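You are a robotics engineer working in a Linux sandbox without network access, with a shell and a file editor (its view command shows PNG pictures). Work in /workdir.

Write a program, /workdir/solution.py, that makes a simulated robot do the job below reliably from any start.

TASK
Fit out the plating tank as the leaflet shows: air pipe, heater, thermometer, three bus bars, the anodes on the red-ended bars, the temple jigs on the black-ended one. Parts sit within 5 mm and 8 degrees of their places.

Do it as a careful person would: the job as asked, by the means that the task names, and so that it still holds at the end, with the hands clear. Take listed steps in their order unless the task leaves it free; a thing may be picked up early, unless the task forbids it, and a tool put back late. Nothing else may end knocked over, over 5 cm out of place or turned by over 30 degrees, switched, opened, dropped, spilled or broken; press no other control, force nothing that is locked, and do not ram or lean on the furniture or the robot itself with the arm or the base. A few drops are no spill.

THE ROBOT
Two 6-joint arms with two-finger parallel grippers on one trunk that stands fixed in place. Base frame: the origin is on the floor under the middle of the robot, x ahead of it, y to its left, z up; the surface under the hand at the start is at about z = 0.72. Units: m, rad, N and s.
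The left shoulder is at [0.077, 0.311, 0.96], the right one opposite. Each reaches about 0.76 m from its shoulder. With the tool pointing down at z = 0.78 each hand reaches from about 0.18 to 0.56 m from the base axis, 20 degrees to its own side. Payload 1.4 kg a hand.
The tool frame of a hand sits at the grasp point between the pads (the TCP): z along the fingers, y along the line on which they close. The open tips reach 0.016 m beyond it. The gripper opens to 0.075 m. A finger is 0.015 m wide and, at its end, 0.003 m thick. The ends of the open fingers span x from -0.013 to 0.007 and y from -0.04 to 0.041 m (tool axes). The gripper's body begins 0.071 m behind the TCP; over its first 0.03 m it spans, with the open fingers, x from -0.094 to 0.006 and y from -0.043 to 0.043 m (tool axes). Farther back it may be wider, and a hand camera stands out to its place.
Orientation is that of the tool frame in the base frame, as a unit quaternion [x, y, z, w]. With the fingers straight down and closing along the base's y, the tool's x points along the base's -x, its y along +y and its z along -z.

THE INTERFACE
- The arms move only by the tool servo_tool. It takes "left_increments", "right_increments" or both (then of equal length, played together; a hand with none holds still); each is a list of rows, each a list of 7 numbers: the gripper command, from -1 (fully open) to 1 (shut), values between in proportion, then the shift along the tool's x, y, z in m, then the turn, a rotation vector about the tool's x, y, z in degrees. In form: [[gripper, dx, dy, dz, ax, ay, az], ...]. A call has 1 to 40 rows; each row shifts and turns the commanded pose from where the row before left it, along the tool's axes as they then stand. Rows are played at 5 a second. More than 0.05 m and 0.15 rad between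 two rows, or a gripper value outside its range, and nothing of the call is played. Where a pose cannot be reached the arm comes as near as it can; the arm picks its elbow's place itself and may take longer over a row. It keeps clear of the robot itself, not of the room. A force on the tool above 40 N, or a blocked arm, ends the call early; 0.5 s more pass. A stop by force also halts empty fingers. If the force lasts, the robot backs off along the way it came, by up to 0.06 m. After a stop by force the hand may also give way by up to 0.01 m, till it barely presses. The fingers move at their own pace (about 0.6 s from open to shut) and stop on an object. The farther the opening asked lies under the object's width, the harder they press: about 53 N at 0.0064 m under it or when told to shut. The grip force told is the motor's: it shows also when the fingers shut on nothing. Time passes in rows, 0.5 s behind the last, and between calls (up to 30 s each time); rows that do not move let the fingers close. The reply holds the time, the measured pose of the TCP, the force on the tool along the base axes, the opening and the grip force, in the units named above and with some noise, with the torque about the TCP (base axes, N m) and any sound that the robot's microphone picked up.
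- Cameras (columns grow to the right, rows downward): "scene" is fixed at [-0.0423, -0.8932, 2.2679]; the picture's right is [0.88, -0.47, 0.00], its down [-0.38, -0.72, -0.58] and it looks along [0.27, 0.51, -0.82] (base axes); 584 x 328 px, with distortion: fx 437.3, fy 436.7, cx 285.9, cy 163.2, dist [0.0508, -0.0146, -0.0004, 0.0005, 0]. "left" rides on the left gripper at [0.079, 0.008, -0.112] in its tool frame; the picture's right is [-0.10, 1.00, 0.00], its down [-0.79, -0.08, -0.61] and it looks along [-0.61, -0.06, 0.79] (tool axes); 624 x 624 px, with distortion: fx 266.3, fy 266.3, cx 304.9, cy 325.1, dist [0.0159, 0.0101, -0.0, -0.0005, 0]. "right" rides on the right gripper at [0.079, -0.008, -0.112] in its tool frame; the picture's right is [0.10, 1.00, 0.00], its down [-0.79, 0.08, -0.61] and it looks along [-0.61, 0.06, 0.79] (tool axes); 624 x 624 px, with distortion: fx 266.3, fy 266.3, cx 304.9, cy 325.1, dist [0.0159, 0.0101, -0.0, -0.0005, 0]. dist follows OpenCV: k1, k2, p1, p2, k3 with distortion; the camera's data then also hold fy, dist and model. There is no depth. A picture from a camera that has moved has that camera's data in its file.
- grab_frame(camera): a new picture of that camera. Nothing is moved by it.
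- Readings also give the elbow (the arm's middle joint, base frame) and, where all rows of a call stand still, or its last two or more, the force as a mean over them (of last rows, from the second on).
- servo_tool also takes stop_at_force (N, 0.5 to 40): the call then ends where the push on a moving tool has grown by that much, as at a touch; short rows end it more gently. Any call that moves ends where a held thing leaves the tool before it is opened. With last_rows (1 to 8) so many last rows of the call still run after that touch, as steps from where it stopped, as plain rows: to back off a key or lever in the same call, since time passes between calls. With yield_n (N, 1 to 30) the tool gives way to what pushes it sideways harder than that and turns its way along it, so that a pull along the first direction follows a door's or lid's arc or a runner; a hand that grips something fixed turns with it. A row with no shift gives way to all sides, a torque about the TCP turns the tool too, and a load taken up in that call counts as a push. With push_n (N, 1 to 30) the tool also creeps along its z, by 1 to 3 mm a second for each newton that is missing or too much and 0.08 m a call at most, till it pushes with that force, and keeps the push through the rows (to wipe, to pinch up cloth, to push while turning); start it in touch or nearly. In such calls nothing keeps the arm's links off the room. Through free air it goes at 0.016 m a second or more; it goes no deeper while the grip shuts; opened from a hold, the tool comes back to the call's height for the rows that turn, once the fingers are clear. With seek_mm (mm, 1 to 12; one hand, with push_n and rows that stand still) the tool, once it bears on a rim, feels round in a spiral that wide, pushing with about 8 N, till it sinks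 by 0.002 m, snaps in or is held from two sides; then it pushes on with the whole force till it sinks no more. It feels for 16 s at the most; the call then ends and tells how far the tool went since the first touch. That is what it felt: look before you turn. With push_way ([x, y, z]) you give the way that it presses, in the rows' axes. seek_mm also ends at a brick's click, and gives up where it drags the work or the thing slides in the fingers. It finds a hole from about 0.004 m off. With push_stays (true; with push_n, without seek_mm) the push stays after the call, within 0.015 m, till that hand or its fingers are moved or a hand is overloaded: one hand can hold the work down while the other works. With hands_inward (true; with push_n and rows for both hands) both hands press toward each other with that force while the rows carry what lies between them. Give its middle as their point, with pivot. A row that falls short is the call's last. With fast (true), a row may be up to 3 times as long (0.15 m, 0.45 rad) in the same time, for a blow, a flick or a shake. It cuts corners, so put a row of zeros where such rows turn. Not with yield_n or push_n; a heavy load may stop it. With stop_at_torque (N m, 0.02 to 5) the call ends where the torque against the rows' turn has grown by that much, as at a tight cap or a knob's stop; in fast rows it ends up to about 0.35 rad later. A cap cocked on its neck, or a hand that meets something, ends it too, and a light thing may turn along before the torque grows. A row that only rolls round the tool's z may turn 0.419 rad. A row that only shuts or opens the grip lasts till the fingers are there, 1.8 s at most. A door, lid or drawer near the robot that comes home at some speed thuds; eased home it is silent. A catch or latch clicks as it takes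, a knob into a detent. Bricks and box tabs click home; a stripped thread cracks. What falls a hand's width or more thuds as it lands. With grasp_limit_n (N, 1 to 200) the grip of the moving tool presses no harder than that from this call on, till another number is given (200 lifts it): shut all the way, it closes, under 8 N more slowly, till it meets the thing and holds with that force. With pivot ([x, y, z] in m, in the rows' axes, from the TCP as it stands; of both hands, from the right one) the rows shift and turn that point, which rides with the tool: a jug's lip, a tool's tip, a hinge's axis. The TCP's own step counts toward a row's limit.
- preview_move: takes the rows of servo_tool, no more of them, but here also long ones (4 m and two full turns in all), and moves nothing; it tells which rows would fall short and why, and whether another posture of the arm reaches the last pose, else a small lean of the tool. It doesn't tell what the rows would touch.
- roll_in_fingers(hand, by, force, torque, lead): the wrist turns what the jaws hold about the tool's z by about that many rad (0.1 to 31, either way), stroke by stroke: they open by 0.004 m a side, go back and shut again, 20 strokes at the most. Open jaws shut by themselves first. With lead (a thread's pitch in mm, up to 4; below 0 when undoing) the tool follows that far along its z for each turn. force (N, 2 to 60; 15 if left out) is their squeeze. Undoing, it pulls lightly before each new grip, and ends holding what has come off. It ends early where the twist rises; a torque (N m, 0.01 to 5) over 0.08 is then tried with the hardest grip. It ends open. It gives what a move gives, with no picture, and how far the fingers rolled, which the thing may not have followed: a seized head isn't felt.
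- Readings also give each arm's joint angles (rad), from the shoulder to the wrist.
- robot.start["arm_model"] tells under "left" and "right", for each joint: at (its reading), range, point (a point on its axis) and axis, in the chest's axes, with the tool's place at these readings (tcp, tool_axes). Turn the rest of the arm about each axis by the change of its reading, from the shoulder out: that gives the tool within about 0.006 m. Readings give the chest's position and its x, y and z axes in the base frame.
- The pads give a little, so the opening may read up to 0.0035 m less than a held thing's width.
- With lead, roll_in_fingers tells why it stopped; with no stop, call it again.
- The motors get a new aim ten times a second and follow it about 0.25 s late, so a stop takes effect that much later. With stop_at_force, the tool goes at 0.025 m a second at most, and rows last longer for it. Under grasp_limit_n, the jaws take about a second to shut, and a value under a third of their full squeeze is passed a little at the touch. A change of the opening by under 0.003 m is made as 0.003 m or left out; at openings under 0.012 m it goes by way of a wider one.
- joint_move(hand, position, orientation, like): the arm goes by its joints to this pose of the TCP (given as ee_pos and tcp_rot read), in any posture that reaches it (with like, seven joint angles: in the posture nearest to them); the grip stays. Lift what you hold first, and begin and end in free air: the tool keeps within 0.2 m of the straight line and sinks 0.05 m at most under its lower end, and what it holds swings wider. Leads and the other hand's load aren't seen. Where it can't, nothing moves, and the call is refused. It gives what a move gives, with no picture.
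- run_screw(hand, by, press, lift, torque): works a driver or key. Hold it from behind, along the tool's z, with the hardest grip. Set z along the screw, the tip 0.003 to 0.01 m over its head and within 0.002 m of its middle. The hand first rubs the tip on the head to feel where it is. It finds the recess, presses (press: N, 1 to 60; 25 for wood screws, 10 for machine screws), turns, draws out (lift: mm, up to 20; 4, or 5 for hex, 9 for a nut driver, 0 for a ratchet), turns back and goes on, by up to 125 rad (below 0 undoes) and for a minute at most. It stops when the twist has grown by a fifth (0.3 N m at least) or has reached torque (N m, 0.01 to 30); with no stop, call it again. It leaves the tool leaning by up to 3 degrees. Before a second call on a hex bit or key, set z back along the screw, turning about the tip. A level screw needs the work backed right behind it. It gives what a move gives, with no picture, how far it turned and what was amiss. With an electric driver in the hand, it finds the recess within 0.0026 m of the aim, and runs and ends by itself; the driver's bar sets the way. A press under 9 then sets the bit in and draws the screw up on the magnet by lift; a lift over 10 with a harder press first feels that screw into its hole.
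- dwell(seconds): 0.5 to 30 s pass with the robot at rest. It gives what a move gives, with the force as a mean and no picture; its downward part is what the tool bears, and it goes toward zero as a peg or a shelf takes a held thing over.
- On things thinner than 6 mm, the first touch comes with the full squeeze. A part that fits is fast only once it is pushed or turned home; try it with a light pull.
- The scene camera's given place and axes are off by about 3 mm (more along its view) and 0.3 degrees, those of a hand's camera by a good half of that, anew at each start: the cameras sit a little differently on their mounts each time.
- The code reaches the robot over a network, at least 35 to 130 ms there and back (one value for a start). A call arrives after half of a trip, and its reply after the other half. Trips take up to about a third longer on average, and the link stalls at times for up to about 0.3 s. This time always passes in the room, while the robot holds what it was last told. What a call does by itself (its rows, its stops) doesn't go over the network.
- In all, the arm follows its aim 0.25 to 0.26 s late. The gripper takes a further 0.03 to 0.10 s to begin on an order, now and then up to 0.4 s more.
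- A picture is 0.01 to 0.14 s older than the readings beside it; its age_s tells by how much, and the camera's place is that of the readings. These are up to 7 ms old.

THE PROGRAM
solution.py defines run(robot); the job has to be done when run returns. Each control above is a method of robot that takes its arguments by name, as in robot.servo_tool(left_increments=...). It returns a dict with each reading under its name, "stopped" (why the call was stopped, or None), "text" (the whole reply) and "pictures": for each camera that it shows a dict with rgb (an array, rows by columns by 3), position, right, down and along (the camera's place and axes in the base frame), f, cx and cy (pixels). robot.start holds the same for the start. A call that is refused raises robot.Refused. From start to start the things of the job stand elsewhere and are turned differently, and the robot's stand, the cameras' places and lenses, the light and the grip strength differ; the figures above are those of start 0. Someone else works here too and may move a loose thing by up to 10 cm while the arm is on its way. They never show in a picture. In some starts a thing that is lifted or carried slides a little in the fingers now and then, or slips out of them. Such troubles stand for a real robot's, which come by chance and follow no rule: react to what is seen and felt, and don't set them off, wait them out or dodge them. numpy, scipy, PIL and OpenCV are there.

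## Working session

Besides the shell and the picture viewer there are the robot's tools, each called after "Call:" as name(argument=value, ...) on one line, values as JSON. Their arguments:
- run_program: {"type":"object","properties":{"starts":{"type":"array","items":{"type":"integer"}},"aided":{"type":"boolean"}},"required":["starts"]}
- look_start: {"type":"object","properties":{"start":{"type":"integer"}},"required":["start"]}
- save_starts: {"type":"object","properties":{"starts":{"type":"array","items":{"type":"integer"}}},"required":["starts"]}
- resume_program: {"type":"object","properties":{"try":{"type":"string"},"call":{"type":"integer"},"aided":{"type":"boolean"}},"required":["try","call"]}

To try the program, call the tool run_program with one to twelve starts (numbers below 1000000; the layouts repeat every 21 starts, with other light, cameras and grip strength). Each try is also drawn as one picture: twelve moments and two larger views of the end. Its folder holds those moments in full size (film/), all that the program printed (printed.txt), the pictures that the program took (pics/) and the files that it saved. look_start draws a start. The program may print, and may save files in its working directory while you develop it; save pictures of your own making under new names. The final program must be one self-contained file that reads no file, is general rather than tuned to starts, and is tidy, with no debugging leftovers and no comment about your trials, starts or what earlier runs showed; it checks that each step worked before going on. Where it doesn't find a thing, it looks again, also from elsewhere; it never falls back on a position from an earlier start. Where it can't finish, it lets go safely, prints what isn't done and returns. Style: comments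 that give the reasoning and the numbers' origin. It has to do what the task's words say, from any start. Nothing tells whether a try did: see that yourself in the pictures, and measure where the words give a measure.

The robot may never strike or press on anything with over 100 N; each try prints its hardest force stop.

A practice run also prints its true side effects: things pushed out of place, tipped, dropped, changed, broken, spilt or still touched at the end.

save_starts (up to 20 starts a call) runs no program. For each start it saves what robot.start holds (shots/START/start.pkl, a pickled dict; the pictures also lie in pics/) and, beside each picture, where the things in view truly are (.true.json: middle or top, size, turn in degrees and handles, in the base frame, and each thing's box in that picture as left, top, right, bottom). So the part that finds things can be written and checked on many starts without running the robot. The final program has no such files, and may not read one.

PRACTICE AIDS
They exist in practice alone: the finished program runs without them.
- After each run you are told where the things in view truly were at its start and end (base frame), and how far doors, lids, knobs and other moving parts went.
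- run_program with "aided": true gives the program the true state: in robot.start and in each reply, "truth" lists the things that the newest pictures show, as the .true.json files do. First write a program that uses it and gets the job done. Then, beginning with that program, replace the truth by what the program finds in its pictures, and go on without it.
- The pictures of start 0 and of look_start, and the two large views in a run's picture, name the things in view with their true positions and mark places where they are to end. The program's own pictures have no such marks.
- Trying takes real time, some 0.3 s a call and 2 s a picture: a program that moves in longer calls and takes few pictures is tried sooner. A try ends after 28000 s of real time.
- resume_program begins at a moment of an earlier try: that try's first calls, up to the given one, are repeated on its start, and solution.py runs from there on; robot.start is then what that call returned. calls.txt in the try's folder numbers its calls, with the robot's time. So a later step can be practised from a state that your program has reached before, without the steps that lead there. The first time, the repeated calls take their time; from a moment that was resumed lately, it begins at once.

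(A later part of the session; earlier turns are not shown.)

```bash
cd /workdir && sed -n 960,1460p solution.py
```

```text
        q = q + max(0, np.radians(12) - q[2]) * np.array([0, -0.5, 1, -0.5, 0, 0])  # this keeps the hand's place
        return q.clip(*self.linkage.limits + self.value[:6] + np.radians([[2], [-2]]))


# ------------------------------------------------------------------- the arms

class Trouble(Exception):
    """A step did not go as planned."""


class Stuck(Exception):
    """Trying again would not help."""


def raised(M, height):
    return shift(z=height) @ M


def backed_off(tool, way):
    """The hand so far before or after a grip. Level fingers pass a part straight up and down.
    Rolled by over 20 degrees, one of them lies under it, so the first 38 mm go along their length."""
    along = min(way, 38) if abs(tool[2, 1]) > 0.34 else 0
    return raised(tool @ shift(z=-along), way - along)


def subdivide(poses, step):
    """The poses after the first, with more between them at most step mm or step / 4 degrees apart."""
    result = []
    for A, B in zip(poses, poses[1:]):
        count = int(max(distance(A, B) / MM, 4 * angle_between(A, B)) / step) + 1
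        result += [between(A, B, k / count) for k in range(1, count + 1)]
    return result


class Arm:
    """Moves one hand to true poses, as far as the belief knows the arm's errors.

    Three poses are kept in the motors' terms: where they read, where they are meant to
    read (the aim), and the command. The command leads each joint by what its friction
    will cost, and adds trims that are learnt from the misses."""

    DRAG = np.array([1.5, 4, 4, 10, 11, 9]) * 1e-3  # rad by which a joint trails a slow command
    FINGERTIPS = np.array([[0, 0, 8 * MM]])

    def __init__(self, robot, belief, side):
        self.robot, self.side = robot, side
        self.linkage = Linkage(robot.start, side)
        self.links = Links(belief, self.linkage)
        self.hand = Frame(belief, self.links, np.eye(4), slack(0.5, 0.5, 0.5, 0.2, 0.2, 0.2))
        self.read = self.aim = self.command = self.linkage.tool(self.linkage.at_start)
        self.mount = inv(self.read) @ camera_pose(robot.start["pictures"][side])
        self.camera = Frame(belief, self.hand, self.mount, slack(1.2, 1.2, 2, 0.2, 0.2, 0.2))
        self.lead, self.joint_trim, self.trim = np.zeros(6), np.zeros(6), np.zeros(3)
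        self.grip, self.opening = -1.0, robot.start[side + "_grip_width"] / MM
        self.force, self.rides_high = np.zeros(3), 0.0  # the latter: how far above its aim the free hand came to rest
        self.in_step = False  # whether self.command is exactly the robot's own commanded pose
        self.held = self.first_hold = None  # the part in the hand, and its pose there when it was taken

    @property
    def holds_corners(self):
        return self.held.kind.by_corners(self.opening)

    def shapes(self):
        """Hand and arm as they stand now."""
        _, points, axes = self.links.chain()
        limbs = [(LIMB, pose(np.c_[way, axes[1], np.cross(way, axes[1])], a))
                 for a, way in zip(points[1:3], unit(np.diff(points[1:4], axis=0)))]
        return hand_shapes(self.hand.pose, self.opening) + limbs

    def note(self, reply):
        self.read, self.opening = tool_pose(reply, self.side), reply[self.side + "_grip_width"] / MM
        self.force = reply[self.side + "_wrist_force"]
        self.links.read(self.linkage.angles(self.read))

    def wait(self, seconds=0.5):
        self.note(self.robot.dwell(seconds=seconds))

    def picture(self):
        self.wait()
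        # A picture's pose has more digits than a reading, so it serves as the reading.
        view = View(self.robot.grab_frame(camera=self.side)["pictures"][self.side])
        self.read = view.pose @ inv(self.mount)
        self.links.read(self.linkage.angles(self.read))
        return view

    def get_in_step(self):
        """Stay where the hand is, by a move after which the commanded pose is known exactly."""
        here = self.read
        with contextlib.suppress(self.robot.Refused):  # then the measured pose is the best guess at it
            self.note(self.robot.joint_move(hand=self.side, position=here[:3, 3].tolist(),
                                            orientation=Rotation.from_matrix(here[:3, :3]).as_quat().tolist(),
                                            like=self.linkage.readings(self.linkage.angles(here)).tolist()))
        self.aim, self.command, self.in_step = here, here, True

    def play(self, commands, pace, **options):
        """Command these poses in turn, at pace mm a row. False if the robot stopped short."""
        way = [self.command] + subdivide([self.command] + commands, pace)
        for first in range(0, len(way) - 1, 40):
            stretch = way[first:first + 41]
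            steps = [inv(A) @ B for A, B in zip(stretch, stretch[1:])]
            rows = [[self.grip, *D[:3, 3].tolist(), *np.degrees(rotvec(D)).tolist()] for D in steps]
            reply = self.robot.servo_tool(**{self.side + "_increments": rows}, **options)
            self.note(reply)
            if reply["stopped"]:
                # The robot leaves its command on the way, as far along as the tool got, unless it says otherwise.
                on_the_way = min(stretch[:1] + subdivide(stretch, 1), key=lambda M: distance(M, self.read))
                self.command = self.read if "now the measured" in reply["stopped"] else on_the_way
                self.aim, self.in_step = self.read, False
                return False
            self.command = stretch[-1]
        return True

    def aim_at(self, tool):
        """Make this true pose the aim, and return the command for it."""
        q = self.links.motors_for(tool @ inv(self.hand.value))
        self.lead = (self.lead + 4 * (q - self.linkage.angles(self.aim)) / self.DRAG).clip(-1, 1)
        self.aim = self.linkage.tool(q)
        return pose(p=self.trim) @ self.linkage.tool(q + self.lead * self.DRAG + self.joint_trim)

    def miss(self, points):
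        """The way from where these points of the hand are to their aim."""
        return apply(self.aim, points) - apply(self.read, points)

    def trim_wrist(self, gain):
        """Take back a share of the last miss in direction, and return that miss (rad)."""
        miss = self.linkage.angles(self.aim) - self.links.q
        miss = np.array([miss[1:4].sum(), miss[4], miss[5]])  # the three pitches add up
        self.joint_trim[3:] += gain * miss.clip(-0.03, 0.03)
        return np.abs(miss).max()

    def go(self, tools, pace=30):
        """Straight from pose to pose, through free air. What it falls short by is mostly sag, and starts the trims."""
        self.trim, self.joint_trim = np.zeros(3), np.zeros(6)
        if not self.play([self.aim_at(tool) for tool in tools], pace):
            raise Trouble("the %s arm was stopped on its way" % self.side)
        # Sag and friction come to 18 mm and 4 degrees at the most. More means that the
        # robot has cut its commanded pose short, to keep clear of itself.
        if distance(self.read, self.aim) > 22 * MM or angle_between(self.read, self.aim) > 5:
            self.get_in_step()
        self.trim_wrist(0.8)
        self.rides_high = max(0.0, self.read[2, 3] - self.aim[2, 3])

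    def step_to(self, tool, points):
        """One short, slow step that takes back 0.4 of the last miss of these points.

        Each step scatters by about half a millimetre, so taking back more would only add noise."""
        self.trim = (self.trim + 0.4 * self.miss(points).mean(0).clip(-3 * MM, 3 * MM)).clip(-10 * MM, 10 * MM)
        if np.abs(self.trim).max() > 9.5 * MM:  # it may be making up for a commanded pose that was cut short
            self.in_step = False
        return self.play([self.aim_at(tool)], 12, stop_at_force=40)

    def settle(self, tool, points, within):
        """In free air, turn the hand to this pose and bring these points to within so many mm."""
        for _ in range(5):
            self.step_to(tool, points)
            if self.trim_wrist(0.4) < 0.012 and np.linalg.norm(self.miss(points), axis=1).max() < within * MM:
                break

    def is_held_back(self, way):
        """Whether something holds the rising hand down or the sinking hand up.

        Friction alone reads as up to 4 N, and the heaviest part adds as much. A hard touch gives 9 N at
        4 mm above the command; one at the far end of a long part is softer, and shows only in the height."""
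        if way[2] > -0.5:
            return way[2] > 0.5 and self.force[2] < -9
        trimmed = self.linkage.tool(self.linkage.angles(self.aim) + self.joint_trim)
        above = self.read[2, 3] - trimmed[2, 3] - self.trim[2]
        return above > (3.5 * MM if self.force[2] > 5 else 6.5 * MM + self.rides_high)

    def creep(self, start, end, points, step):
        """From one pose to the next in short steps. False, and no longer pressing, if the hand is held back."""
        way, free = unit(apply(end, points).mean(0) - apply(start, points).mean(0)), self.trim
        for tool in subdivide([start, end], step):
            for again in range(4):
                moving = self.step_to(tool, points)
                lag = self.miss(points).mean(0) @ way
                if not moving or (again and lag > 2.5 * MM and self.is_held_back(way)):
                    self.trim, self.aim = free, self.read
                    self.play([self.aim_at(self.hand.pose)], 12)
                    return False
                if lag < 3 * MM:
                    break
            free = self.trim if lag < 1.5 * MM else free
        return True

    def open_to(self, width):
        """Set the fingers; 0 shuts them with full force."""
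        self.grip = float(np.clip(1 - width / 37.5, -1, 1))
        self.play([self.command] * 2, 12)


# ------------------------------------------------------------ what stands where

ANYWHERE = slack(150, 150, 0.3, 0.1, 0.1, 30)
ASTRAY = slack(6, 6, 6, 8, 5, 5)  # a part that has missed its seat
FEWEST_SAMPLES = 20
# A thing that is where the fit puts it shows about 0.75 of its edges. Chance gives 0.25,
# and a fit that has slid along the thing's own long edges up to 0.6.
SEEN, SURE = 0.45, 0.62


class Thing(Frame):
    def __init__(self, table, name, shape):
        super().__init__(table.belief, table, np.eye(4), ANYWHERE)
        self.name, self.shape, self.lost = name, shape, True

    @property
    def located(self):
        return not self.lost and self.parent.located


class Part(Thing):
    """A thing that the hands move. Its home is where it is kept beforehand, its seat where it last rested."""

    def __init__(self, table, name, shape, home=None):
        super().__init__(table, name, shape)
        self.kind, self.home, self.seat = KINDS[name], home, None
        if home:
            self.rest_in(home)

    def rest_in(self, seat):
        self.assume(seat.fixture, seat.local @ turn("x", self.kind.hang), self.kind.play)
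        self.seat, self.lost = seat, False

    def resting_in(self, seat):
        return seat.pose @ turn("x", self.kind.hang)

    @property
    def astray(self):
        """Whether it lies anyhow, rather than more or less in the seat where it last rested."""
        resting = self.resting_in(self.seat)
        return distance(self.pose, resting) > 8 * MM or angle_between(self.pose, resting) > 10.5

    def sits_in(self, seat):
        """The task allows 5 mm and 8 degrees; some of that is kept back for errors of measurement.

        Each end is judged by itself: a bar that is perched on one wall is 6 mm high there."""
        resting, ends = self.resting_in(seat), self.kind.tips * [1, 1, 0]
        along, across, up = np.abs(apply(inv(resting) @ self.pose, ends) - ends).max(0) / MM
        return (self.located and self.parent is seat.fixture and along < 4.5 and np.hypot(across, up) < 3.5
                and angle_between(self.pose, resting) < 7)


class Seat:
    """A place for a part on a fixture, in mm from the fixture's origin or from another one."""

    def __init__(self, fixture, u, v, z, origin=np.eye(4)):
        self.fixture, self.u, self.v, self.z, self.origin = fixture, u, v, z, origin

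    @property
    def local(self):
        return self.origin @ shift(self.u, self.v, self.z)

    @property
    def pose(self):
        return self.fixture.pose @ self.local


class BarSeat(Seat):
    """A hook's place on a bus bar in the tank. The bar has some play in its notches."""

    def __init__(self, tank, bar, u):
        super().__init__(tank, u, 0, 125.7)
        self.bar = bar

    @property
    def local(self):
        u, v, _ = apply(self.bar.value, (self.u * MM, 0, 7.7 * MM)) / MM
        return shift((u + self.u) / 2, v, self.z)


class Scene:
    """The things on the table, and the means to find and measure them in pictures."""

    def __init__(self, belief, arms):
        self.belief, self.arms = belief, arms
        self.table = table = Frame(belief, None, np.eye(4), np.zeros(6))
        self.tank = Thing(table, "tank", TANK)
        self.anode_stand = Part(table, "anode stand", ANODE_STAND)
        self.jig_stand = Part(table, "jig stand", JIG_STAND)
        self.holder = Thing(table, "heater holder", HOLDER)
        self.rest = Thing(table, "bar rest", BAR_REST)
        self.pipe = Part(table, "air pipe", PIPE)
        self.heater = Part(table, "heater", HEATER, Seat(self.holder, -25, 0, 103.7))
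        self.thermometer = Part(table, "thermometer", THERMOMETER, Seat(self.holder, 25, 0, 103.7))
        self.bars = [Part(table, "bus bar", BAR, Seat(self.rest, 0, v, 20)) for v in (30, 0, -30)]
        self.anodes = [Part(table, "anode", ANODE, Seat(self.anode_stand, u, v, 117.7))
                       for v in (-35, 35) for u in (37, -37)]
        self.jigs = [Part(table, "jig", JIG, Seat(self.jig_stand, 0, v, 117.7)) for v in (-35, 35)]
        self.fixtures = [self.tank, self.anode_stand, self.jig_stand, self.holder, self.rest]
        self.things = [frame for frame in belief.frames if isinstance(frame, Thing)]

    def load_of(self, fixture):
        return [t for t in self.things if t.parent is fixture and not t.lost]

    def shapes(self, without=()):
        return [(t.shape, t.pose) for t in self.things if t.located and t not in without]

    def jostle(self, fixture):
        """Nothing is screwed down: a touch may shift a fixture a little, and its load within its play."""
        if fixture is not self.table:
            fixture.loosen(slack(0.6, 0.6, 0, 0, 0, 0.3))
            for part in self.load_of(fixture):
                part.loosen(0.25 * part.kind.play)

    def take(self, arm, part, plan):
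        """The closing pads square a part up and centre it. That also tells where the camera sits on the hand."""
        fixture, arm.held = part.parent, part
        part.hand_to(arm.hand, plan.skew)
        part.loosen(slack(0.5, 3, 0.5, 8 if arm.holds_corners else 1.5, 1, 1.5), inv(part.value))
        across, point = part.value[1, :3], plan.grip[:3, 3]
        J = np.r_[across, np.cross(point, across)][None] @ part.relative_to(arm.hand)
        self.belief.update(J, self.belief.spread(J), -apply(part.value, point)[1:2], (0.3 * MM) ** 2)
        arm.first_hold = part.value
        self.jostle(fixture)

    def leave(self, arm, seat):
        self.jostle(seat.fixture)
        arm.held.rest_in(seat)
        arm.held = None
        arm.links.shake(size=2)

    # -- measuring

    def edges(self, view, camera, things):
        """For each of these things, the edge samples that the camera should see."""
        view.pose = camera.pose
        shapes, arms = {t: (t.shape, t.pose) for t in self.things if t.located}, [arm.shapes() for arm in self.arms]
        return {t: view.visible([(t.shape, t.pose)], sum(arms, [shapes[o] for o in shapes if o is not t]))
                for t in things}

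    def hits(self, view, camera, things):
        return view.hits(np.vstack([np.zeros((0, 7)), *self.edges(view, camera, things).values()]))

    def support(self, view, camera, thing):
        """The share of its own and its load's edges that the picture shows; 1 if too few are in sight to tell."""
        hits = self.hits(view, camera, [thing] + self.load_of(thing))
        return hits.mean() if len(hits) > 3 * FEWEST_SAMPLES else 1.0

    def agreement(self, view, camera):
        """How many more edge samples of the whole scene the picture shows than chance would.

        Taken over everything, a thing gains nothing by borrowing the edges of what it hides."""
        return (self.hits(view, camera, [t for t in self.things if t.located]) - 0.35).sum()

    def spread(self, camera, things):
        """How the things' poses against the camera hang on the belief's errors, and their covariance.

        The added slack stands for the errors of the models themselves."""
        J = np.vstack([t.relative_to(camera) for t in things])
        return J, self.belief.spread(J) + np.diag(np.tile(slack(0.15, 0.15, 0.15, 0.07, 0.07, 0.07), len(things)) ** 2)

    def in_sight(self, view, camera, things):
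        """Those of the things that show, the best seen first; their samples; their poses."""
        groups = self.edges(view, camera, things)
        things = sorted((t for t in things if len(groups[t]) >= FEWEST_SAMPLES), key=lambda t: -len(groups[t]))
        return things, [groups[t] for t in things], np.array([t.pose for t in things])

    def observe(self, view, camera, things, within=np.inf):
        """Fit the things to a picture, all at once, and correct the belief by those that fit."""
        things, groups, frames = self.in_sight(view, camera, things)
        if not things:
            return
        # First guesses move them all as one, since it is the camera that is least sure.
        before, (J, spread) = self.belief.save(), self.spread(camera, things)
        fits = [view.fit(groups, frames, spread, spread[:, :6] @ np.linalg.solve(spread[:6, :6], guess), scale)
                for guess, scale in view.fine_guesses(np.vstack(groups), frames[0], spread[:6, :6], within)]
        x, _, groups = max(fits, key=lambda fit: view.hits(np.vstack(fit[2])).mean()
                           - 0.003 * fit[0] @ np.linalg.solve(spread, fit[0]))
        # From there other edges may be in sight, so the fit that counts starts afresh.
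        # It is repeated without any thing that then proves doubtful.
        trusted = [t for t, samples in zip(things, groups) if view.hits(samples).mean() > SEEN - 0.1]
        while trusted:
            rows = np.repeat([t in trusted for t in things], 6)
            self.belief.update(J[rows], spread[rows][:, rows], x[rows], spread[rows][:, rows])
            shown, groups, frames = self.in_sight(view, camera, trusted)
            if shown:
                J_there, spread_there = self.spread(camera, shown)
                more, narrowed, groups = view.fit(groups, frames, spread_there, np.zeros(len(J_there)), 1)
                shown = [t for t, samples in zip(shown, groups) if view.hits(samples).mean() > SEEN]
            if len(shown) == len(trusted):
                self.belief.update(J_there, spread_there, more, narrowed)
                return
            self.belief.restore(before)
            trusted = shown

    def observe_loose(self, view, camera, part, likely, unlikely):
        """Measure a part that has most likely kept its place. False if it should show and does not.

        likely and unlikely are (change to the belief, share of the part's edges that it has to
        win): a freer fit always wins some from grain and model errors. The unlikely change
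        is tried only if the part's fit is poor without it."""
        def outcome(change, share):
            self.belief.restore(before)
            change()
            self.observe(view, camera, [part])
            merit = self.agreement(view, camera) - share * (count + 100)
            return merit, self.hits(view, camera, [part]), self.belief.save()

        before, count = self.belief.save(), len(self.hits(view, camera, [part]))
        if count < 2 * FEWEST_SAMPLES:  # it is behind something
            return True
        best = max((outcome(*option) for option in [(lambda: None, 0), *likely]), key=lambda result: result[0])
        if best[1].sum() < SURE * len(best[1]):
            best = max(best, outcome(*unlikely), key=lambda result: result[0])
        self.belief.restore(best[2])
        return best[1].sum() > (SEEN - 0.1) * len(best[1])

    def observe_resting(self, view, camera, part):
        """Distant pictures may have led the fit astray, so it is also tried afresh from the seat."""
        return self.observe_loose(view, camera, part, [(lambda: part.rest_in(part.seat), 0.02)],
                                  (lambda: part.loosen(ASTRAY), 0.1))

    def observe_held(self, view, arm):
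        """A part that slips sinks between the pads; one that touches something swings about them."""
        part, tool = arm.held, inv(arm.held.value)
        likely = [(lambda: part.loosen(slack(0.5, 0.5, 9, 1, 1, 0.3), pose(p=tool[:3, 3])), 0.07),
                  (lambda: part.loosen(slack(0.7, 0.1, 0.7, 0.3, 4, 0.3), tool), 0.06)]
        if arm.holds_corners:
            likely.append((lambda: part.loosen(slack(0.5, 0.5, 0.5, 10, 1, 1)), 0.02))
        return self.observe_loose(view, arm.camera, part, likely,
                                  (lambda: part.loosen(slack(7, 0.2, 7, 1, 8, 1), tool), 0.13))

    def tell_bars_apart(self, view, camera):
        """The bar with the least red end caps is the black one."""
        caps = np.array([(s * x, 0, 9.4) for s in (-1, 1) for x in range(140, 157, 4)]) * MM
        blinds = self.shapes(self.bars) + [s for arm in self.arms for s in arm.shapes()]
        view.pose = camera.pose
        colours = [view.colours(apply(bar.pose, caps), blinds) for bar in self.bars]
        if min(map(len, colours)) >= 4:
            redness = [np.median(c[:, 0] / c.sum(1)) for c in colours]
            if sorted(redness)[1] > min(redness) + 0.1:
                for bar, value in zip(self.bars, redness):
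                    bar.shape = BLACK_BAR if value == min(redness) else RED_BAR

    def anchor(self, view, camera, without):
        """Measure all that is in sight, and follow what was moved. Returns the supports of the things on the table."""
        self.observe(view, camera, [t for t in self.things if t.located and t not in without])
        for thing in self.load_of(self.table):
            self.follow(view, camera, thing)
        return {thing: self.support(view, camera, thing) for thing in self.load_of(self.table)}

    # -- finding

    def follow(self, view, camera, thing):
        """Take a clearly better fit nearby or up to 10 cm away, if there is one.

        A thing that is far off or half hidden can win up to 50 samples by chance, so it takes more."""
        around = [thing.pose @ shift(x, y) for x in (-80, 0, 80) for y in (-80, 0, 80)]
        for seeds, cell in (([thing.pose], table_slack(12, 4)), (around, table_slack(24, 12))):
            if self.support(view, camera, thing) < SURE + 0.06:
                self.search(view, camera, thing, seeds, cell, 60)

    def search(self, view, camera, thing, seeds, cell, gain):
        """Look for a thing standing on the table, in cells of this spread round the seed poses.

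        A pose is taken if half of the thing's edges show there and the scene's agreement grows by gain."""
        before, was_lost, group = self.belief.save(), thing.lost, [thing] + self.load_of(thing)
        best = self.agreement(view, camera) + gain, before
        view.pose = camera.pose
        others = self.shapes(group)
        blinds = others + [s for arm in self.arms for s in arm.shapes()]
        layout = [(t.shape, inv(thing.pose) @ t.pose) for t in group]
        candidates = []
        for seed in seeds:
            if not view.inside(view.project(apply(seed, thing.shape.corners))).any():
                continue
            samples = view.visible([(shape, seed @ M) for shape, M in layout], blinds)
            if len(samples) > 3 * FEWEST_SAMPLES:
                guesses = view.guesses(samples, seed, np.diag(cell ** 2), 2 if len(seeds) > 1 else 5, 1500)
                candidates += [(score * len(samples) ** 0.25, seed @ screw(x)) for score, x, _ in guesses]
        tried = []
        for _, M in sorted(candidates, key=lambda candidate: -candidate[0]):
            if len(tried) == 6 or any(distance(M, other) < 8 * MM and angle_between(M, other) < 6 for other in tried):
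                continue
            if clearance([(thing.shape, M)], others) < -8 * MM:
                continue
            tried.append(M)
            thing.assume(self.table, on_table(*M[:2, 3], yaw_of(M)), ANYWHERE)
            thing.lost = False
            self.observe(view, camera, group, within=5)
            # A few edges that peep out from behind something else prove little.
            hits = self.hits(view, camera, group)
            alone = len(view.visible([(t.shape, t.pose) for t in group]))
            if hits.sum() > 0.5 * max(len(hits), 0.6 * alone, 4 * FEWEST_SAMPLES):
                best = max(best, (self.agreement(view, camera), self.belief.save()), key=lambda result: result[0])
            self.belief.restore(before)
        self.belief.restore(best[1])
        thing.lost = was_lost and best[1] is before
        if best[1] is not before and isinstance(thing, Part):
            thing.seat = thing.home = Seat(self.table, 0, 0, 0, thing.value)

    def search_table(self, view, camera, thing):
        """Anywhere within reach, turned up to 50 degrees either way from facing the robot."""
        seeds = [on_table(x, y, yaw) for x in (0.36, 0.48, 0.6) for y in np.arange(-0.54, 0.45, 0.12)
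                 for yaw in (-123, -90, -57)]
        view.pose = camera.pose
        seeds = [M for M in seeds if view.inside(view.project(apply(M, [thing.shape.centre])))[0]]
        self.search(view, camera, thing, seeds, table_slack(36, 10), 0)
        if thing.located:
            self.search(view, camera, thing, [thing.pose], table_slack(12, 4), 10)
```

```bash
cd /workdir && sed -n 1460,2070p solution.py | head -330
```

```text
            self.search(view, camera, thing, [thing.pose], table_slack(12, 4), 10)


# ------------------------------------------------------ finding a fallen part

class Hunt:
    """Looks for a part in any attitude, in several pictures of the spot where it was lost.

    Only edges that no known thing accounts for are counted. Poses are kept in the frame of
    the nearest fixture, since that is what each camera has just been measured against."""

    LEVELS = 2, 13, 122  # mm: the table; floors and base plates; rims, rails and bars

    def __init__(self, scene, part, seats):
        self.scene, self.part, self.shape, self.seats, self.views = scene, part, part.shape, seats, []
        self.spot = apply(part.pose, part.shape.centre)
        self.fixture = min(scene.fixtures, key=lambda f: f.shape.depth(apply(inv(f.pose), [self.spot]))[0])
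        self.last = inv(self.fixture.pose) @ part.pose
        self.random = np.random.default_rng(0)

    def local(self, shapes):
        return [(shape, inv(self.fixture.pose) @ M) for shape, M in shapes]

    def add(self, view, camera):
        scene = self.scene
        view.pose = inv(self.fixture.pose) @ camera.pose
        things, arms = self.local(scene.shapes()), self.local(sum((arm.shapes() for arm in scene.arms), []))
        view.forget(view.visible(things + arms))
        self.views.append((view, things + arms))

    def seeds(self):
        """Attitudes at each level. Whatever topples does so about its long axis x, and only then turns far."""
        for roll, yaw, level in itertools.product(range(-105, 106, 15), range(-180, 180, 15), self.LEVELS):
            if abs(roll) >= 60 or abs(yaw) <= 45:
                M = turn("z", yaw_of(self.last) + yaw) @ turn("x", roll)
                middle = apply(self.last, self.shape.centre) - apply(M, self.shape.centre)
                yield pose(p=(*middle[:2], level * MM - apply(M, self.shape.corners)[:, 2].min())) @ M

    def shown(self, M, blinds=True):
        """For each picture, the part's edge samples in it. Edges that fall together count once."""
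        for view, others in self.views:
            samples = view.visible([(self.shape, M)], others if blinds else ())
            cells = np.round(view.outline(samples)[1] / 2.5) @ [1, 1000]
            yield view, samples[np.sort(np.unique(cells, return_index=True)[1])]

    def best_of(self, M, poses, blur, blinds=True):
        """Of these poses near M, the one whose edges the pictures show best, with its score."""
        total = np.zeros(len(poses))
        for view, samples in self.shown(M, blinds):
            if len(samples):
                local = moved(samples[::len(samples) // 60 + 1], inv(M))
                total += len(samples) * view.scores(local, poses, view.response(blur))
        return total.max(), poses[total.argmax()]

    def hits(self, M):
        return np.concatenate([view.hits(samples) for view, samples in self.shown(M)])

    def likeliest(self, radius):
        """The best pose: from a coarse grid first, then from ever finer random tries round the best ones."""
        line = np.arange(-radius, radius, 7 * MM)
        shifts = np.array([pose(p=(x, y, 0)) for x in line for y in line if np.hypot(x, y) < radius])
        seated = [inv(self.fixture.pose) @ self.part.resting_in(seat) for seat in self.seats]
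        best = [self.best_of(M, shifts @ M, 4, False) for M in self.seeds()]
        middle, things = pose(p=self.shape.centre), self.local(self.scene.shapes() + [(FURNITURE, np.eye(4))])
        best += [(np.inf, self.best_of(M, shifts @ M, 3)[1]) for M in seated if distance(M, self.last) < 2 * radius]
        levers = np.sqrt(self.shape.size ** 2 - (self.shape.high - self.shape.centre) ** 2)  # about each of its axes
        for keep, size in ((80, 4), (40, 3), (20, 2), (12, 2), (8, 1.3), (5, 0.8), (5, 0.5)):
            spread = size * MM * np.r_[1, 1, 1, 1 / levers]
            tries = middle @ screw(spread * self.random.normal(size=(800, 6))) @ inv(middle)
            resting = (M for _, M in sorted(best, key=lambda b: -b[0])  # on something, and not in it
                       if abs(clearance([(self.shape, M)], things)) < (3 + 2 * size) * MM)
            best = [self.best_of(M, M @ tries, max(size, 1)) for M in [*itertools.islice(resting, keep), *seated]]
        return max((M for _, M in best), key=self.merit)

    def merit(self, M):
        return (self.hits(M) - 0.4).sum()

    def share(self, M):
        """The share of the part's edges that the pictures show. A few edges alone prove little."""
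        hits = self.hits(M)
        return hits.sum() / max(len(hits), 4 * FEWEST_SAMPLES)

    def search(self):
        """Whether the part is found near the spot or, failing a sure find, farther off. If so, the belief is told."""
        part, M = self.part, self.likeliest(0.1)
        if self.share(M) < SURE:
            M = max(M, self.likeliest(0.22), key=self.merit)
        if self.share(M) < SEEN - 0.06:
            return False
        M = min((M @ flip for flip in part.kind.alike), key=lambda M: angle_between(M, self.last))
        part.assume(self.fixture, M, slack(1.5, 1.5, 1.5, 2, 2, 2))
        part.seat, part.lost = min(self.seats, key=lambda seat: distance(seat.pose, part.pose)), False
        if not part.astray:
            part.hand_to(part.seat.fixture)
        return True


# ------------------------------------------------------------------- planning

# Which arm takes a part by which grip of its Holds to which seat, and how far it leans there.
Plan = collections.namedtuple("Plan", "cost arm grip width opening skew lean seat")


def poses_in(seat, kind, lean):
    # A leaning bar cannot sink as far into its notches: 0.1 mm less a degree.
    poses = [seat.pose @ shift(u * np.sign(seat.u), v, height) for u, v, height, _ in kind.way_in]
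    for stop, depth in enumerate(kind.pivots):
        depth = depth if lean > 0 else kind.pivots[-1]  # leaning away, its lower edge is the near one throughout
        short = max(0, 0.1 * abs(lean) - kind.way_in[stop][2])
        poses[stop] = poses[stop] @ shift(z=short - depth) @ turn("x", lean) @ shift(z=depth)
    return poses


class Planner:
    def __init__(self, scene):
        self.scene = scene

    def obstacles(self, without):
        return self.scene.shapes(without) + [(FURNITURE, np.eye(4))]

    def escape(self, part):
        """A way out for a part that is astray: a sidestep, then up or along its own length to above the rims.

        Returns the poses, and whether that way is free."""
        M, obstacles = part.pose, self.scene.shapes([part])
        rise = max(25 * MM, TABLE + 130 * MM - apply(M, part.shape.corners)[:, 2].min())
        ways = [(pose(p=side * MM * M[:3, 1] + (0, 0, 4 * MM)) @ M, pose(p=side * MM * M[:3, 1] + rise * along) @ M)
                for side in (0, -4, 4, -8, 8, -12, 12) for along in [np.eye(3)[2]] + [M[:3, 2]] * int(M[2, 2] > 0.7)]
        gaps = np.array([[clearance([(part.shape, between(A, B, share))], obstacles, 3 * MM)
                          for share in np.linspace(0, 1, int(rise / (6 * MM)) + 2)] for A, B in ways])
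        best = np.argmax(gaps.mean(1) + gaps.min(1) - [0.1 * distance(A, M) for A, _ in ways])
        # Errors may put the part a little inside what it leans on. But it must not lift what lies above it.
        return [M, *ways[best]], gaps[best].min() > min(0, clearance([(part.shape, M)], obstacles)) - 3 * MM

    def way_out(self, part, source, skew=np.eye(4)):
        """The part's poses from a seat, or from where it is, into free air; and the step lengths between them."""
        if source is part and part.astray:
            return [M @ skew for M in self.escape(part)[0]], (3, 6)
        kind, start = part.kind, source.pose @ skew
        outward = np.sign((part.seat if source is part else source).u)
        poses = [start @ turn("x", -kind.hang) @ shift(u * outward, v, height) for u, v, height, _ in kind.way_out]
        return [start] + poses, [stop[3] for stop in kind.way_out]

    def transfer(self, part, seat, source=None):
        """The best plan to take the part to the seat, or None. The source is as for way_out; none means a hand."""
        kind, arms, choices, options = part.kind, self.scene.arms, part.kind.holds, []
        if source is None:
            arms = [arm for arm in arms if arm.held is part]
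            choices = [Holds(inv(part.value)[None], arms[0].opening, arms[0].opening + JAW_ROOM)]
        elif source is part and part.astray:
            choices = kind.odd_holds if self.escape(part)[1] else []
        ways = [self.way_out(part, source, holds.skew)[0] if source else [] for holds in choices]
        for arm, (k, (grips, width, opening, skew)), lean in itertools.product(arms, enumerate(choices), kind.leans):
            tools = np.array(ways[k] + poses_in(seat, kind, lean))[:, None] @ grips
            margin = arm.links.margin(tools).min(0)
            wrist_yaw = np.degrees(np.abs(arm.linkage.angles(tools)[..., 4])).max(0)
            # Prefer a hand that is near upright, has the part in the middle of its pads and need
            # not tip it, and that is straight on its arm and well inside its range.
            costs = (np.abs(np.degrees(np.arccos(-grips[:, 2, 2])) - 25) / 10
                     + np.linalg.norm(grips[:, :3, 3] - kind.point, axis=1) / (4 * MM)
                     + (np.degrees(np.arccos(skew[2, 2])) + abs(lean)) / 5
                     + wrist_yaw / 30 + ((0.035 - margin).clip(0) / 0.012) ** 2)
            options += [(Plan(costs[i], arm, grips[i], width, opening, skew, lean, seat), i, k, tools[-1, i])
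                        for i in np.flatnonzero(margin > (6 * MM if source else 2 * MM))]
        obstacles, best = self.obstacles([part]), None

        def gap(tool, opening):
            """The fingertips should keep 4 mm from things, the rest of the hand 12 mm."""
            return min(3 * clearance(hand_shapes(tool, opening)[1:], obstacles, 4 * MM),
                       clearance([(PALM, tool), (CAMERA, tool)], obstacles, 12 * MM))

        @functools.cache
        def gap_at_source(i, k):
            grip, opening = choices[k].grips[i], choices[k].opening
            least = clearance([(CAMERA, grip)], [(part.shape, np.eye(4))], 12 * MM)  # a bar's end reaches that far
            for way in (0, 30, 60, 100) if source else ():
                least = least > 0 and min(least, gap(backed_off(ways[k][0] @ grip, way), opening))
            return least

        for plan, i, k, seated in sorted(options, key=lambda option: option[0].cost):
            if best and plan.cost > best.cost:
                break
            least = gap_at_source(i, k) > 0 and min(gap_at_source(i, k), gap(seated, kind.opened(plan.width)))
            plan = plan._replace(cost=plan.cost + (12 * MM - least) / (2 * MM))
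            if least > 0 and (not best or plan.cost < best.cost):
                best = plan
        return best

    def route(self, arm, goal):
        """Tool poses from where the hand is to the goal: up by the shoulder, across by the joints, down."""
        start, root = arm.hand.pose, arm.links.root
        obstacles = self.obstacles([arm.held])
        obstacles += [s for other in self.scene.arms if other is not arm
                      for s in other.shapes() + [(CAMERA, other.hand.pose)]]

        def gap(tool):
            load = [(arm.held.shape, tool @ arm.held.value)] if arm.held else []
            return clearance(hand_shapes(tool, arm.opening) + [(CAMERA, tool)] + load, obstacles, 25 * MM)

        def lifted(tool, height):
            q = arm.linkage.angles(inv(root) @ tool)
            angle = max(0, height - tool[2, 3]) / np.linalg.norm(tool[:2, 3] - root[:2, 3] - arm.linkage.base[:2])
            return arm.links.nearest(q + angle * np.array([0, -1, 0, 0.5, 0, 0]))

        best, ends = (-np.inf, None), [(tool, gap(tool)) for tool in (start, goal)]
        for height in (0, 0.94, 0.97, 1.0, 1.03, 1.06, 1.1):
            corners = [lifted(start, 0), lifted(start, height), lifted(goal, height), lifted(goal, 0)]
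            way = [root @ arm.linkage.tool(a + (b - a) * share) for a, b in zip(corners, corners[1:])
                   for share in np.linspace(0, 1, int(np.abs(b - a).max() / 0.04) + 2)[1:] if (a != b).any()]
            way = way or [start]
            # The gap may be as narrow as it is at either end, and must widen from there.
            spare = min(gap(tool) - min(20 * MM, *(g + 0.15 * distance(tool, end) - MM for end, g in ends))
                        for tool in way)
            best = max(best, (spare, way), key=lambda option: option[0])
            if spare >= 0:
                break
        if best[0] < -12 * MM:
            raise Trouble("no free way for the %s hand" % arm.side)
        return best[1]


# -------------------------------------------------------------------- the job

PARKED = {"left": hand_at((320, 420, 1030), 0, 15), "right": hand_at((320, -420, 1030), 0, 15)}
LOOKOUTS = {"left": [hand_at((370, 220, 1050), 0, 12), hand_at((430, 100, 1030), -25, 25),
                     hand_at((370, 330, 1050), -15, 12)],
            "right": [hand_at((370, -250, 1050), 0, 12), hand_at((430, -130, 1020), 25, 25),
                      hand_at((370, -380, 1050), 10, 12)]}
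HOVER = 0.93  # a hand this high clears everything on the table by 30 mm

# A part, its seat, a name for the step, and free seats where it can wait for a new grip.
Step = collections.namedtuple("Step", "part seat name spare_seats", defaults=[()])


class Job:
    def __init__(self, robot):
        self.belief = Belief()
        self.arms = self.left, self.right = [Arm(robot, self.belief, side) for side in ("left", "right")]
        self.scene = Scene(self.belief, self.arms)
        self.planner = Planner(self.scene)
        self.busy = self.left  # the arm that moved last
        self.view, self.supports = None, {}  # the last picture, and the share of each fixture's edges found in it
        self.needed = SEEN  # a fixture with a lower share is looked for afresh

    # -- looking

    def look(self, arm, without=None):
        """Take a picture and measure what it shows, but for a part that is to be measured by itself."""
        self.view = arm.picture()
        self.supports = self.scene.anchor(self.view, arm.camera, (arm.held, without))

    def lookouts(self):
        """Look from one lookout after the other, with each hand in turn and the busy one first."""
        for number, arm in itertools.product(range(3), sorted(self.arms, key=lambda arm: arm is not self.busy)):
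            self.travel(arm, LOOKOUTS[arm.side][number])
            self.look(arm)
            yield number, arm

    def survey(self):
        """Find everything. Two pictures with each hand also teach the belief that arm's errors."""
        scene = self.scene
        near = {self.left: [scene.tank, scene.anode_stand, scene.holder],
                self.right: [scene.tank, scene.rest, scene.jig_stand, scene.pipe]}
        for number, arm in self.lookouts():
            for thing in scene.fixtures + [scene.pipe]:
                if thing.lost and (number or thing in near[arm]):
                    scene.search_table(self.view, arm.camera, thing)
            if scene.rest.located and scene.bars[0].shape is BAR:
                scene.tell_bars_apart(self.view, arm.camera)
            if number and arm is self.right and all(t.located and t.shape is not BAR for t in scene.things):
                return
        raise Stuck("not to be made out: " + ", ".join(t.name for t in scene.things if t.lost or t.shape is BAR))

    def find_fixture(self, fixture):
        expected = fixture.pose
        for _, arm in self.lookouts():
            self.scene.search_table(self.view, arm.camera, fixture)
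            if fixture.located:
                if distance(fixture.pose, expected) < 5 * MM:  # a false alarm: the view at work must be a poor one
                    self.needed -= 0.1
                return
        raise Stuck("the %s is not to be seen" % fixture.name)

    def vantages(self, spot):
        """Hand poses from which a camera looks steeply down on the spot, from three sides with each hand."""
        for arm in sorted(self.arms, key=lambda arm: arm is not self.busy):
            shoulder, way = arm.linkage.base[:2], spot[:2] - arm.linkage.base[:2]
            point = shoulder + unit(way) * min(np.linalg.norm(way), 0.5)
            tool = hand_at((*point / MM, HOVER / MM + 10), np.degrees(np.arctan2(*way[::-1])), 20)
            for roll in (-75, 0, 75) if np.linalg.norm(way) < 0.7 else ():
                yield arm, tool @ turn("z", roll)

    def find_part(self, step):
        """Look from several sides for a part that has fallen or is not where it was."""
        hunt = Hunt(self.scene, step.part, [step.seat, *self.free_seats(step)])
        for arm, tool in self.vantages(hunt.spot):
            arm.grip = -1.0
            self.travel(arm, tool)
            self.look(arm)
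            hunt.add(self.view, arm.camera)
        if not (hunt.views and hunt.search()):
            raise Stuck("the %s is not to be seen" % step.part.name)

    def check_source(self, arm, part):
        """Look at a part that is about to be taken."""
        expected, fixture = part.pose, part.parent
        self.look(arm, part)
        if not self.scene.observe_resting(self.view, arm.camera, part):
            fixture_gone = self.supports.get(fixture, 1) < self.needed
            (fixture if fixture_gone else part).lost = True
            raise Trouble("the %s is not where it was" % part.name)
        if distance(part.pose, expected) > 12 * MM or angle_between(part.pose, expected) > 8:
            raise Trouble("the %s has been moved" % part.name)

    def check_hold(self, arm):
        """Look at the part in the hand, which may have slid or fallen out."""
        part, expected = arm.held, arm.held.value
        self.look(arm)
        if arm.opening < 2:
            raise Trouble("the %s has fallen out of the hand" % part.name)
        if not self.scene.observe_held(self.view, arm):
            raise Trouble("the %s cannot be made out in the hand" % part.name)
        if distance(part.value, expected) > 6 * MM or angle_between(part.value, expected) > 5:
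            raise Trouble("the %s has slid in the fingers" % part.name)

    def check_seat(self, arm, seat):
        """Look at the part in the hand and at where it is going."""
        expected = seat.pose
        self.check_hold(arm)
        if self.supports.get(seat.fixture, 1) < self.needed:
```

```bash
cd /workdir && sed -n 1790,2100p solution.py; awk 'length>120' solution.py | wc -l; python3 -m pyflakes solution.py 2>&1 | head
```

```text
            seat.fixture.lost = True
            raise Trouble("the %s is not where it was" % seat.fixture.name)
        if distance(seat.pose, expected) > 12 * MM:
            raise Trouble("the %s has been moved" % seat.fixture.name)

    # -- moving

    def travel(self, arm, goal):
        """Through free air, with the other hand out of the way."""
        other = self.left if arm is self.right else self.right
        if goal is not PARKED[arm.side] and distance(other.hand.pose, PARKED[other.side]) > 40 * MM:
            self.travel(other, PARKED[other.side])
        self.busy = arm
        if not arm.in_step:
            arm.get_in_step()
        arm.go(self.planner.route(arm, goal))

    def withdraw(self, arm):
        """Straight up, until the hand and its load are above the rest or the arm's reach ends."""
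        if arm.held and arm.opening < 2:  # shut fingers: the part has fallen out
            arm.held.hand_to(self.scene.table)
            arm.held.lost, arm.held = True, None
        here = arm.hand.pose
        lowest = apply(arm.held.pose, arm.held.shape.corners)[:, 2].min() if arm.held else here[2, 3] - 0.06
        heights = [h for h in range(8, int((0.865 - lowest) / MM), 4) if arm.links.margin(raised(here, h)) > 3 * MM]
        if heights:
            arm.creep(here, raised(here, heights[-1]), arm.FINGERTIPS, 10)

    # -- one part

    def close_on(self, part, plan):
        arm = plan.arm

        def grasp(way=0):
            return backed_off(part.pose @ plan.skew @ plan.grip, way)

        arm.grip = 1 - plan.opening / 37.5
        self.travel(arm, grasp(max(45, (HOVER - grasp()[2, 3]) / MM)))
        self.check_source(arm, part)
        arm.go([grasp(38)])
        self.check_source(arm, part)
        try:
            free = arm.creep(grasp(38), grasp(), arm.FINGERTIPS, 5)
            self.check_source(arm, part)
            if free:
                arm.settle(grasp(), arm.FINGERTIPS, 1.5)
            elif distance(arm.hand.pose, grasp()) > 5 * MM:
                raise Trouble("something is in the fingers' way")
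            arm.open_to(0)
            if not plan.width - 3.5 < arm.opening < plan.width + 1.5:
                arm.open_to(plan.opening)
                raise Trouble("the fingers did not close on the %s" % part.name)
        except Trouble:
            arm.creep(arm.hand.pose, backed_off(arm.hand.pose, 30), arm.FINGERTIPS, 10)
            raise

    def pick(self, part, plan):
        arm, kind = plan.arm, part.kind
        self.close_on(part, plan)
        self.scene.take(arm, part, plan)
        self.check_hold(arm)
        poses, steps = self.planner.way_out(part, part)
        way = [M @ inv(part.value) for M in poses]
        tips = apply(part.value, kind.tips)
        if not all(arm.creep(*leg, tips, step) for *leg, step in zip(way, way[1:], steps)) and arm.opening > 2:
            arm.creep(arm.hand.pose, way[0], tips, 3)  # pulling on would take its fixture along
            self.release(arm, part.seat)
            raise Trouble("the %s does not come free" % part.name)
        arm.links.shake(size=2)
        part.loosen(slack(0.5, 0.2, 0.5, 0.5, 1, 0.5), inv(part.value))
        self.check_hold(arm)

    def lower(self, plan, passed):
        """Bring the part down into its seat, with a look at each stop. The stops are noted in passed."""
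        arm, seat, part = plan.arm, plan.seat, plan.arm.held
        kind, last = part.kind, len(part.kind.way_in) - 1

        def tool(stop):
            # The way starts 12 mm early, for the trims to settle, and ends a little below the seat.
            extra = {-1: 12, last: -1.5}.get(stop, 0)
            return raised(poses_in(seat, kind, plan.lean)[max(stop, 0)] @ inv(part.value), extra)

        self.travel(arm, tool(-1))
        part.loosen(slack(0.3, 0.1, 0.3, 0.3, 0.5, 0.3), inv(part.value))
        for stop in range(last + 1):
            self.check_seat(arm, seat)
            passed.append(arm.hand.pose)
            if not arm.creep(tool(stop - 1), tool(stop), apply(part.value, kind.tips), kind.way_in[stop][3]):
                break
        self.check_seat(arm, seat)
        seated = apply(poses_in(seat, kind, plan.lean)[last], kind.tips)
        if (apply(part.pose, kind.tips) - seated)[:, 2].max() > (5.5 if arm.holds_corners else 3.5) * MM:
            raise Trouble("the %s is held up on its way in" % part.name)

    def put(self, plan):
        arm, seat, part, passed = plan.arm, plan.seat, plan.arm.held, []
        try:
            self.lower(plan, passed)
        except Trouble:
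            for tool in passed[:0:-1]:  # back out the way it came in
                if arm.opening > 2 and tool[2, 3] > arm.hand.pose[2, 3] + 2 * MM:
                    arm.creep(arm.hand.pose, tool, apply(part.value, part.kind.tips), 8)
            raise
        self.release(arm, seat)

    def release(self, arm, seat):
        part = arm.held
        # A leaning part rights itself, and is then best left straight upward.
        away = backed_off if arm.holds_corners else raised
        arm.open_to(part.kind.opened(arm.opening))
        self.scene.leave(arm, seat)
        arm.creep(arm.hand.pose, away(arm.hand.pose, 36), arm.FINGERTIPS, 12)
        self.look(arm, part)
        part.lost = not self.scene.observe_resting(self.view, arm.camera, part)

    def make_room(self, step):
        """A bar sticks out of the tank by 26 mm, and a stand may be closer than that: draw it away.

        The soft arm gives up to 25 mm before a loaded stand slides, so each pull is longer than the last."""
        scene, tank = self.scene, self.scene.tank.pose
        for stand, way in itertools.product((scene.anode_stand, scene.jig_stand), (18, 26, 34, 42)):
            if clearance([(step.part.shape, step.seat.pose)], [(stand.shape, stand.pose)]) < 3 * MM:
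                pull = pose(p=way * MM * tank[:3, 0] * np.sign((inv(tank) @ stand.pose)[0, 3]))
                plan = self.planner.transfer(stand, Seat(scene.table, 0, 0, 0, pull @ stand.pose), stand)
                if plan:
                    self.close_on(stand, plan)
                    arm = plan.arm
                    arm.play([arm.aim_at(raised(pull @ arm.hand.pose, 5))], 4)  # lifting eases the friction
                    arm.play([arm.aim_at(arm.hand.pose)], 4)
                    arm.open_to(plan.opening)
                    self.withdraw(arm)
                    stand.lost = True
                    self.find_fixture(stand)

    def free_seats(self, step):
        """The seats where this part could wait for a new grip."""
        part = step.part
        return [seat for seat in (*step.spare_seats, part.home) if not part.sits_in(seat)
                and clearance([(part.shape, raised(seat.pose, 2))], self.scene.shapes([part, seat.fixture])) > -2 * MM]

    def plan(self, step):
        """Straight to the seat, unless it is clearly easier by way of a free place, with a new grip there."""
        part, transfer = step.part, self.planner.transfer
        direct = transfer(part, step.seat, part)
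        options = [(direct.cost, direct)] if direct else []
        for seat in self.free_seats(step):
            legs = transfer(part, seat, part), transfer(part, step.seat, seat)
            if all(legs):
                options.append((max(leg.cost for leg in legs) + 2, legs[0]))
        if not options:
            part.lost = part.parent.lost = True  # they may have been measured wrongly
            raise Trouble("no hand reaches with the %s" % part.name)
        return min(options, key=lambda option: option[0])[1]

    def replan(self, step, goal):
        """For a part that is in the hand already: on to its goal if that is still in reach."""
        part, goals = step.part, [goal, *self.free_seats(step)]
        # A part that has slid toward the fingertips goes back for a new grip, if that is the shorter way.
        if distance(inv(part.value), inv(self.busy.first_hold)) > 6 * MM:
            if distance(part.pose, part.seat.pose) < distance(part.pose, goal.pose):
                goals.insert(0, part.seat)
        for seat in goals:
            plan = self.planner.transfer(part, seat)
            if plan:
                return plan
        self.let_go(self.busy)
        raise Trouble("the %s could not be put in as it was held" % part.name)

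    def install(self, step):
        """Bring a part to its seat, taking up again from wherever something went wrong."""
        part, plan, self.needed = step.part, None, SEEN
        for attempt in range(12):
            try:
                for fixture in self.scene.fixtures:
                    if fixture.lost:
                        self.find_fixture(fixture)
                if part.lost:
                    self.find_part(step)
                if part.sits_in(step.seat):
                    return
                if self.busy.held:
                    plan = self.replan(step, plan.seat)
                else:
                    if attempt < 3:  # after that, the room that there is must do
                        self.make_room(step)
                    plan = self.plan(step)
                    self.pick(part, plan)
                self.put(plan)
            except Trouble as trouble:
                print("Trying again: %s." % trouble)
            self.withdraw(self.busy)
        raise Stuck("the %s would not go into its place" % part.name)

    # -- the whole

    def steps(self):
        """The leaflet's steps in order. Places are in the tank's frame, from the leaflet's plan view."""
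        scene, tank = self.scene, self.scene.tank
        far, near, black = sorted(scene.bars, key=lambda bar: bar.shape is BLACK_BAR)
        # The far anodes go first, so that no hand has to reach over a hung one. Only the left
        # hand may reach the anodes' stand and only the right one their places: they can
        # change hands at the near left place, which is filled last.
        places = [(far, 50, "far right"), (far, -50, "far left"), (near, 50, "near right"), (near, -50, "near left")]
        return [Step(scene.pipe, Seat(tank, 0, 0, 7.8), "air pipe"),
                Step(scene.heater, Seat(tank, -111, 26, 118), "heater"),
                Step(scene.thermometer, Seat(tank, 111, 26, 118), "thermometer"),
                Step(far, Seat(tank, 0, 48, 117.7), "far red bar"),
                Step(black, Seat(tank, 0, 0, 117.7), "black bar"),
                Step(near, Seat(tank, 0, -48, 117.7), "near red bar"),
                *[Step(anode, BarSeat(tank, bar, u), name + " anode", (BarSeat(tank, near, -50),))
                  for anode, (bar, u, name) in zip(scene.anodes, places)],
                Step(scene.jigs[0], BarSeat(tank, black, 60), "right jig"),
                Step(scene.jigs[1], BarSeat(tank, black, -60), "left jig")]

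    def audit(self, steps):
        """Look these steps over from both sides, and mend them: a later one may have knocked a part out of place."""
        seen = set()
        for arm in self.arms:
            self.travel(arm, LOOKOUTS[arm.side][1])
            self.look(arm)
            seen |= {step for step in steps if self.scene.observe_resting(self.view, arm.camera, step.part)}
        for step in steps:
            step.part.lost = step not in seen
            self.install(step)

    def fit_out(self):
        self.survey()
        pipe, *steps = self.steps()
        rods, bars, hooks = steps[:2], steps[2:5], steps[5:]
        for step in [pipe] + rods + bars:
            self.install(step)
        self.audit(bars)  # while nothing hangs on them yet
        for step in hooks:
            self.install(step)
        self.audit(rods + hooks)

    def let_go(self, arm):
        """Put the part back where it came from; failing that, lower it until it rests on something."""
        plan = self.planner.transfer(arm.held, arm.held.seat)
        with contextlib.suppress(Trouble):
            if plan:
                self.put(plan)
        if arm.held:
            part, here = arm.held, arm.hand.pose
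            height = apply(part.pose, part.shape.corners)[:, 2].min() - TABLE
            arm.creep(here, raised(here, -height / MM), arm.FINGERTIPS, 5)
            arm.open_to(arm.opening + JAW_ROOM)
            part.hand_to(self.scene.table)
            part.lost, arm.held = True, None
        self.withdraw(arm)

    def finish(self):
        """Empty and park the hands, and say what is left to do."""
        if self.busy.held:
            self.let_go(self.busy)
        with contextlib.suppress(Trouble):
            self.travel(self.busy, PARKED[self.busy.side])
        left_over = [step.name for step in self.steps() if not step.part.sits_in(step.seat)]
        print("Not done: %s." % ", ".join(left_over) if left_over else "The tank is fitted out.")


def run(robot):
    job = Job(robot)
    try:
        job.fit_out()
    except Exception as reason:  # whatever it is, the hands must let go safely
        print("Giving up: %s." % reason)
    job.finish()
0
python3.13: No module named pyflakes
```

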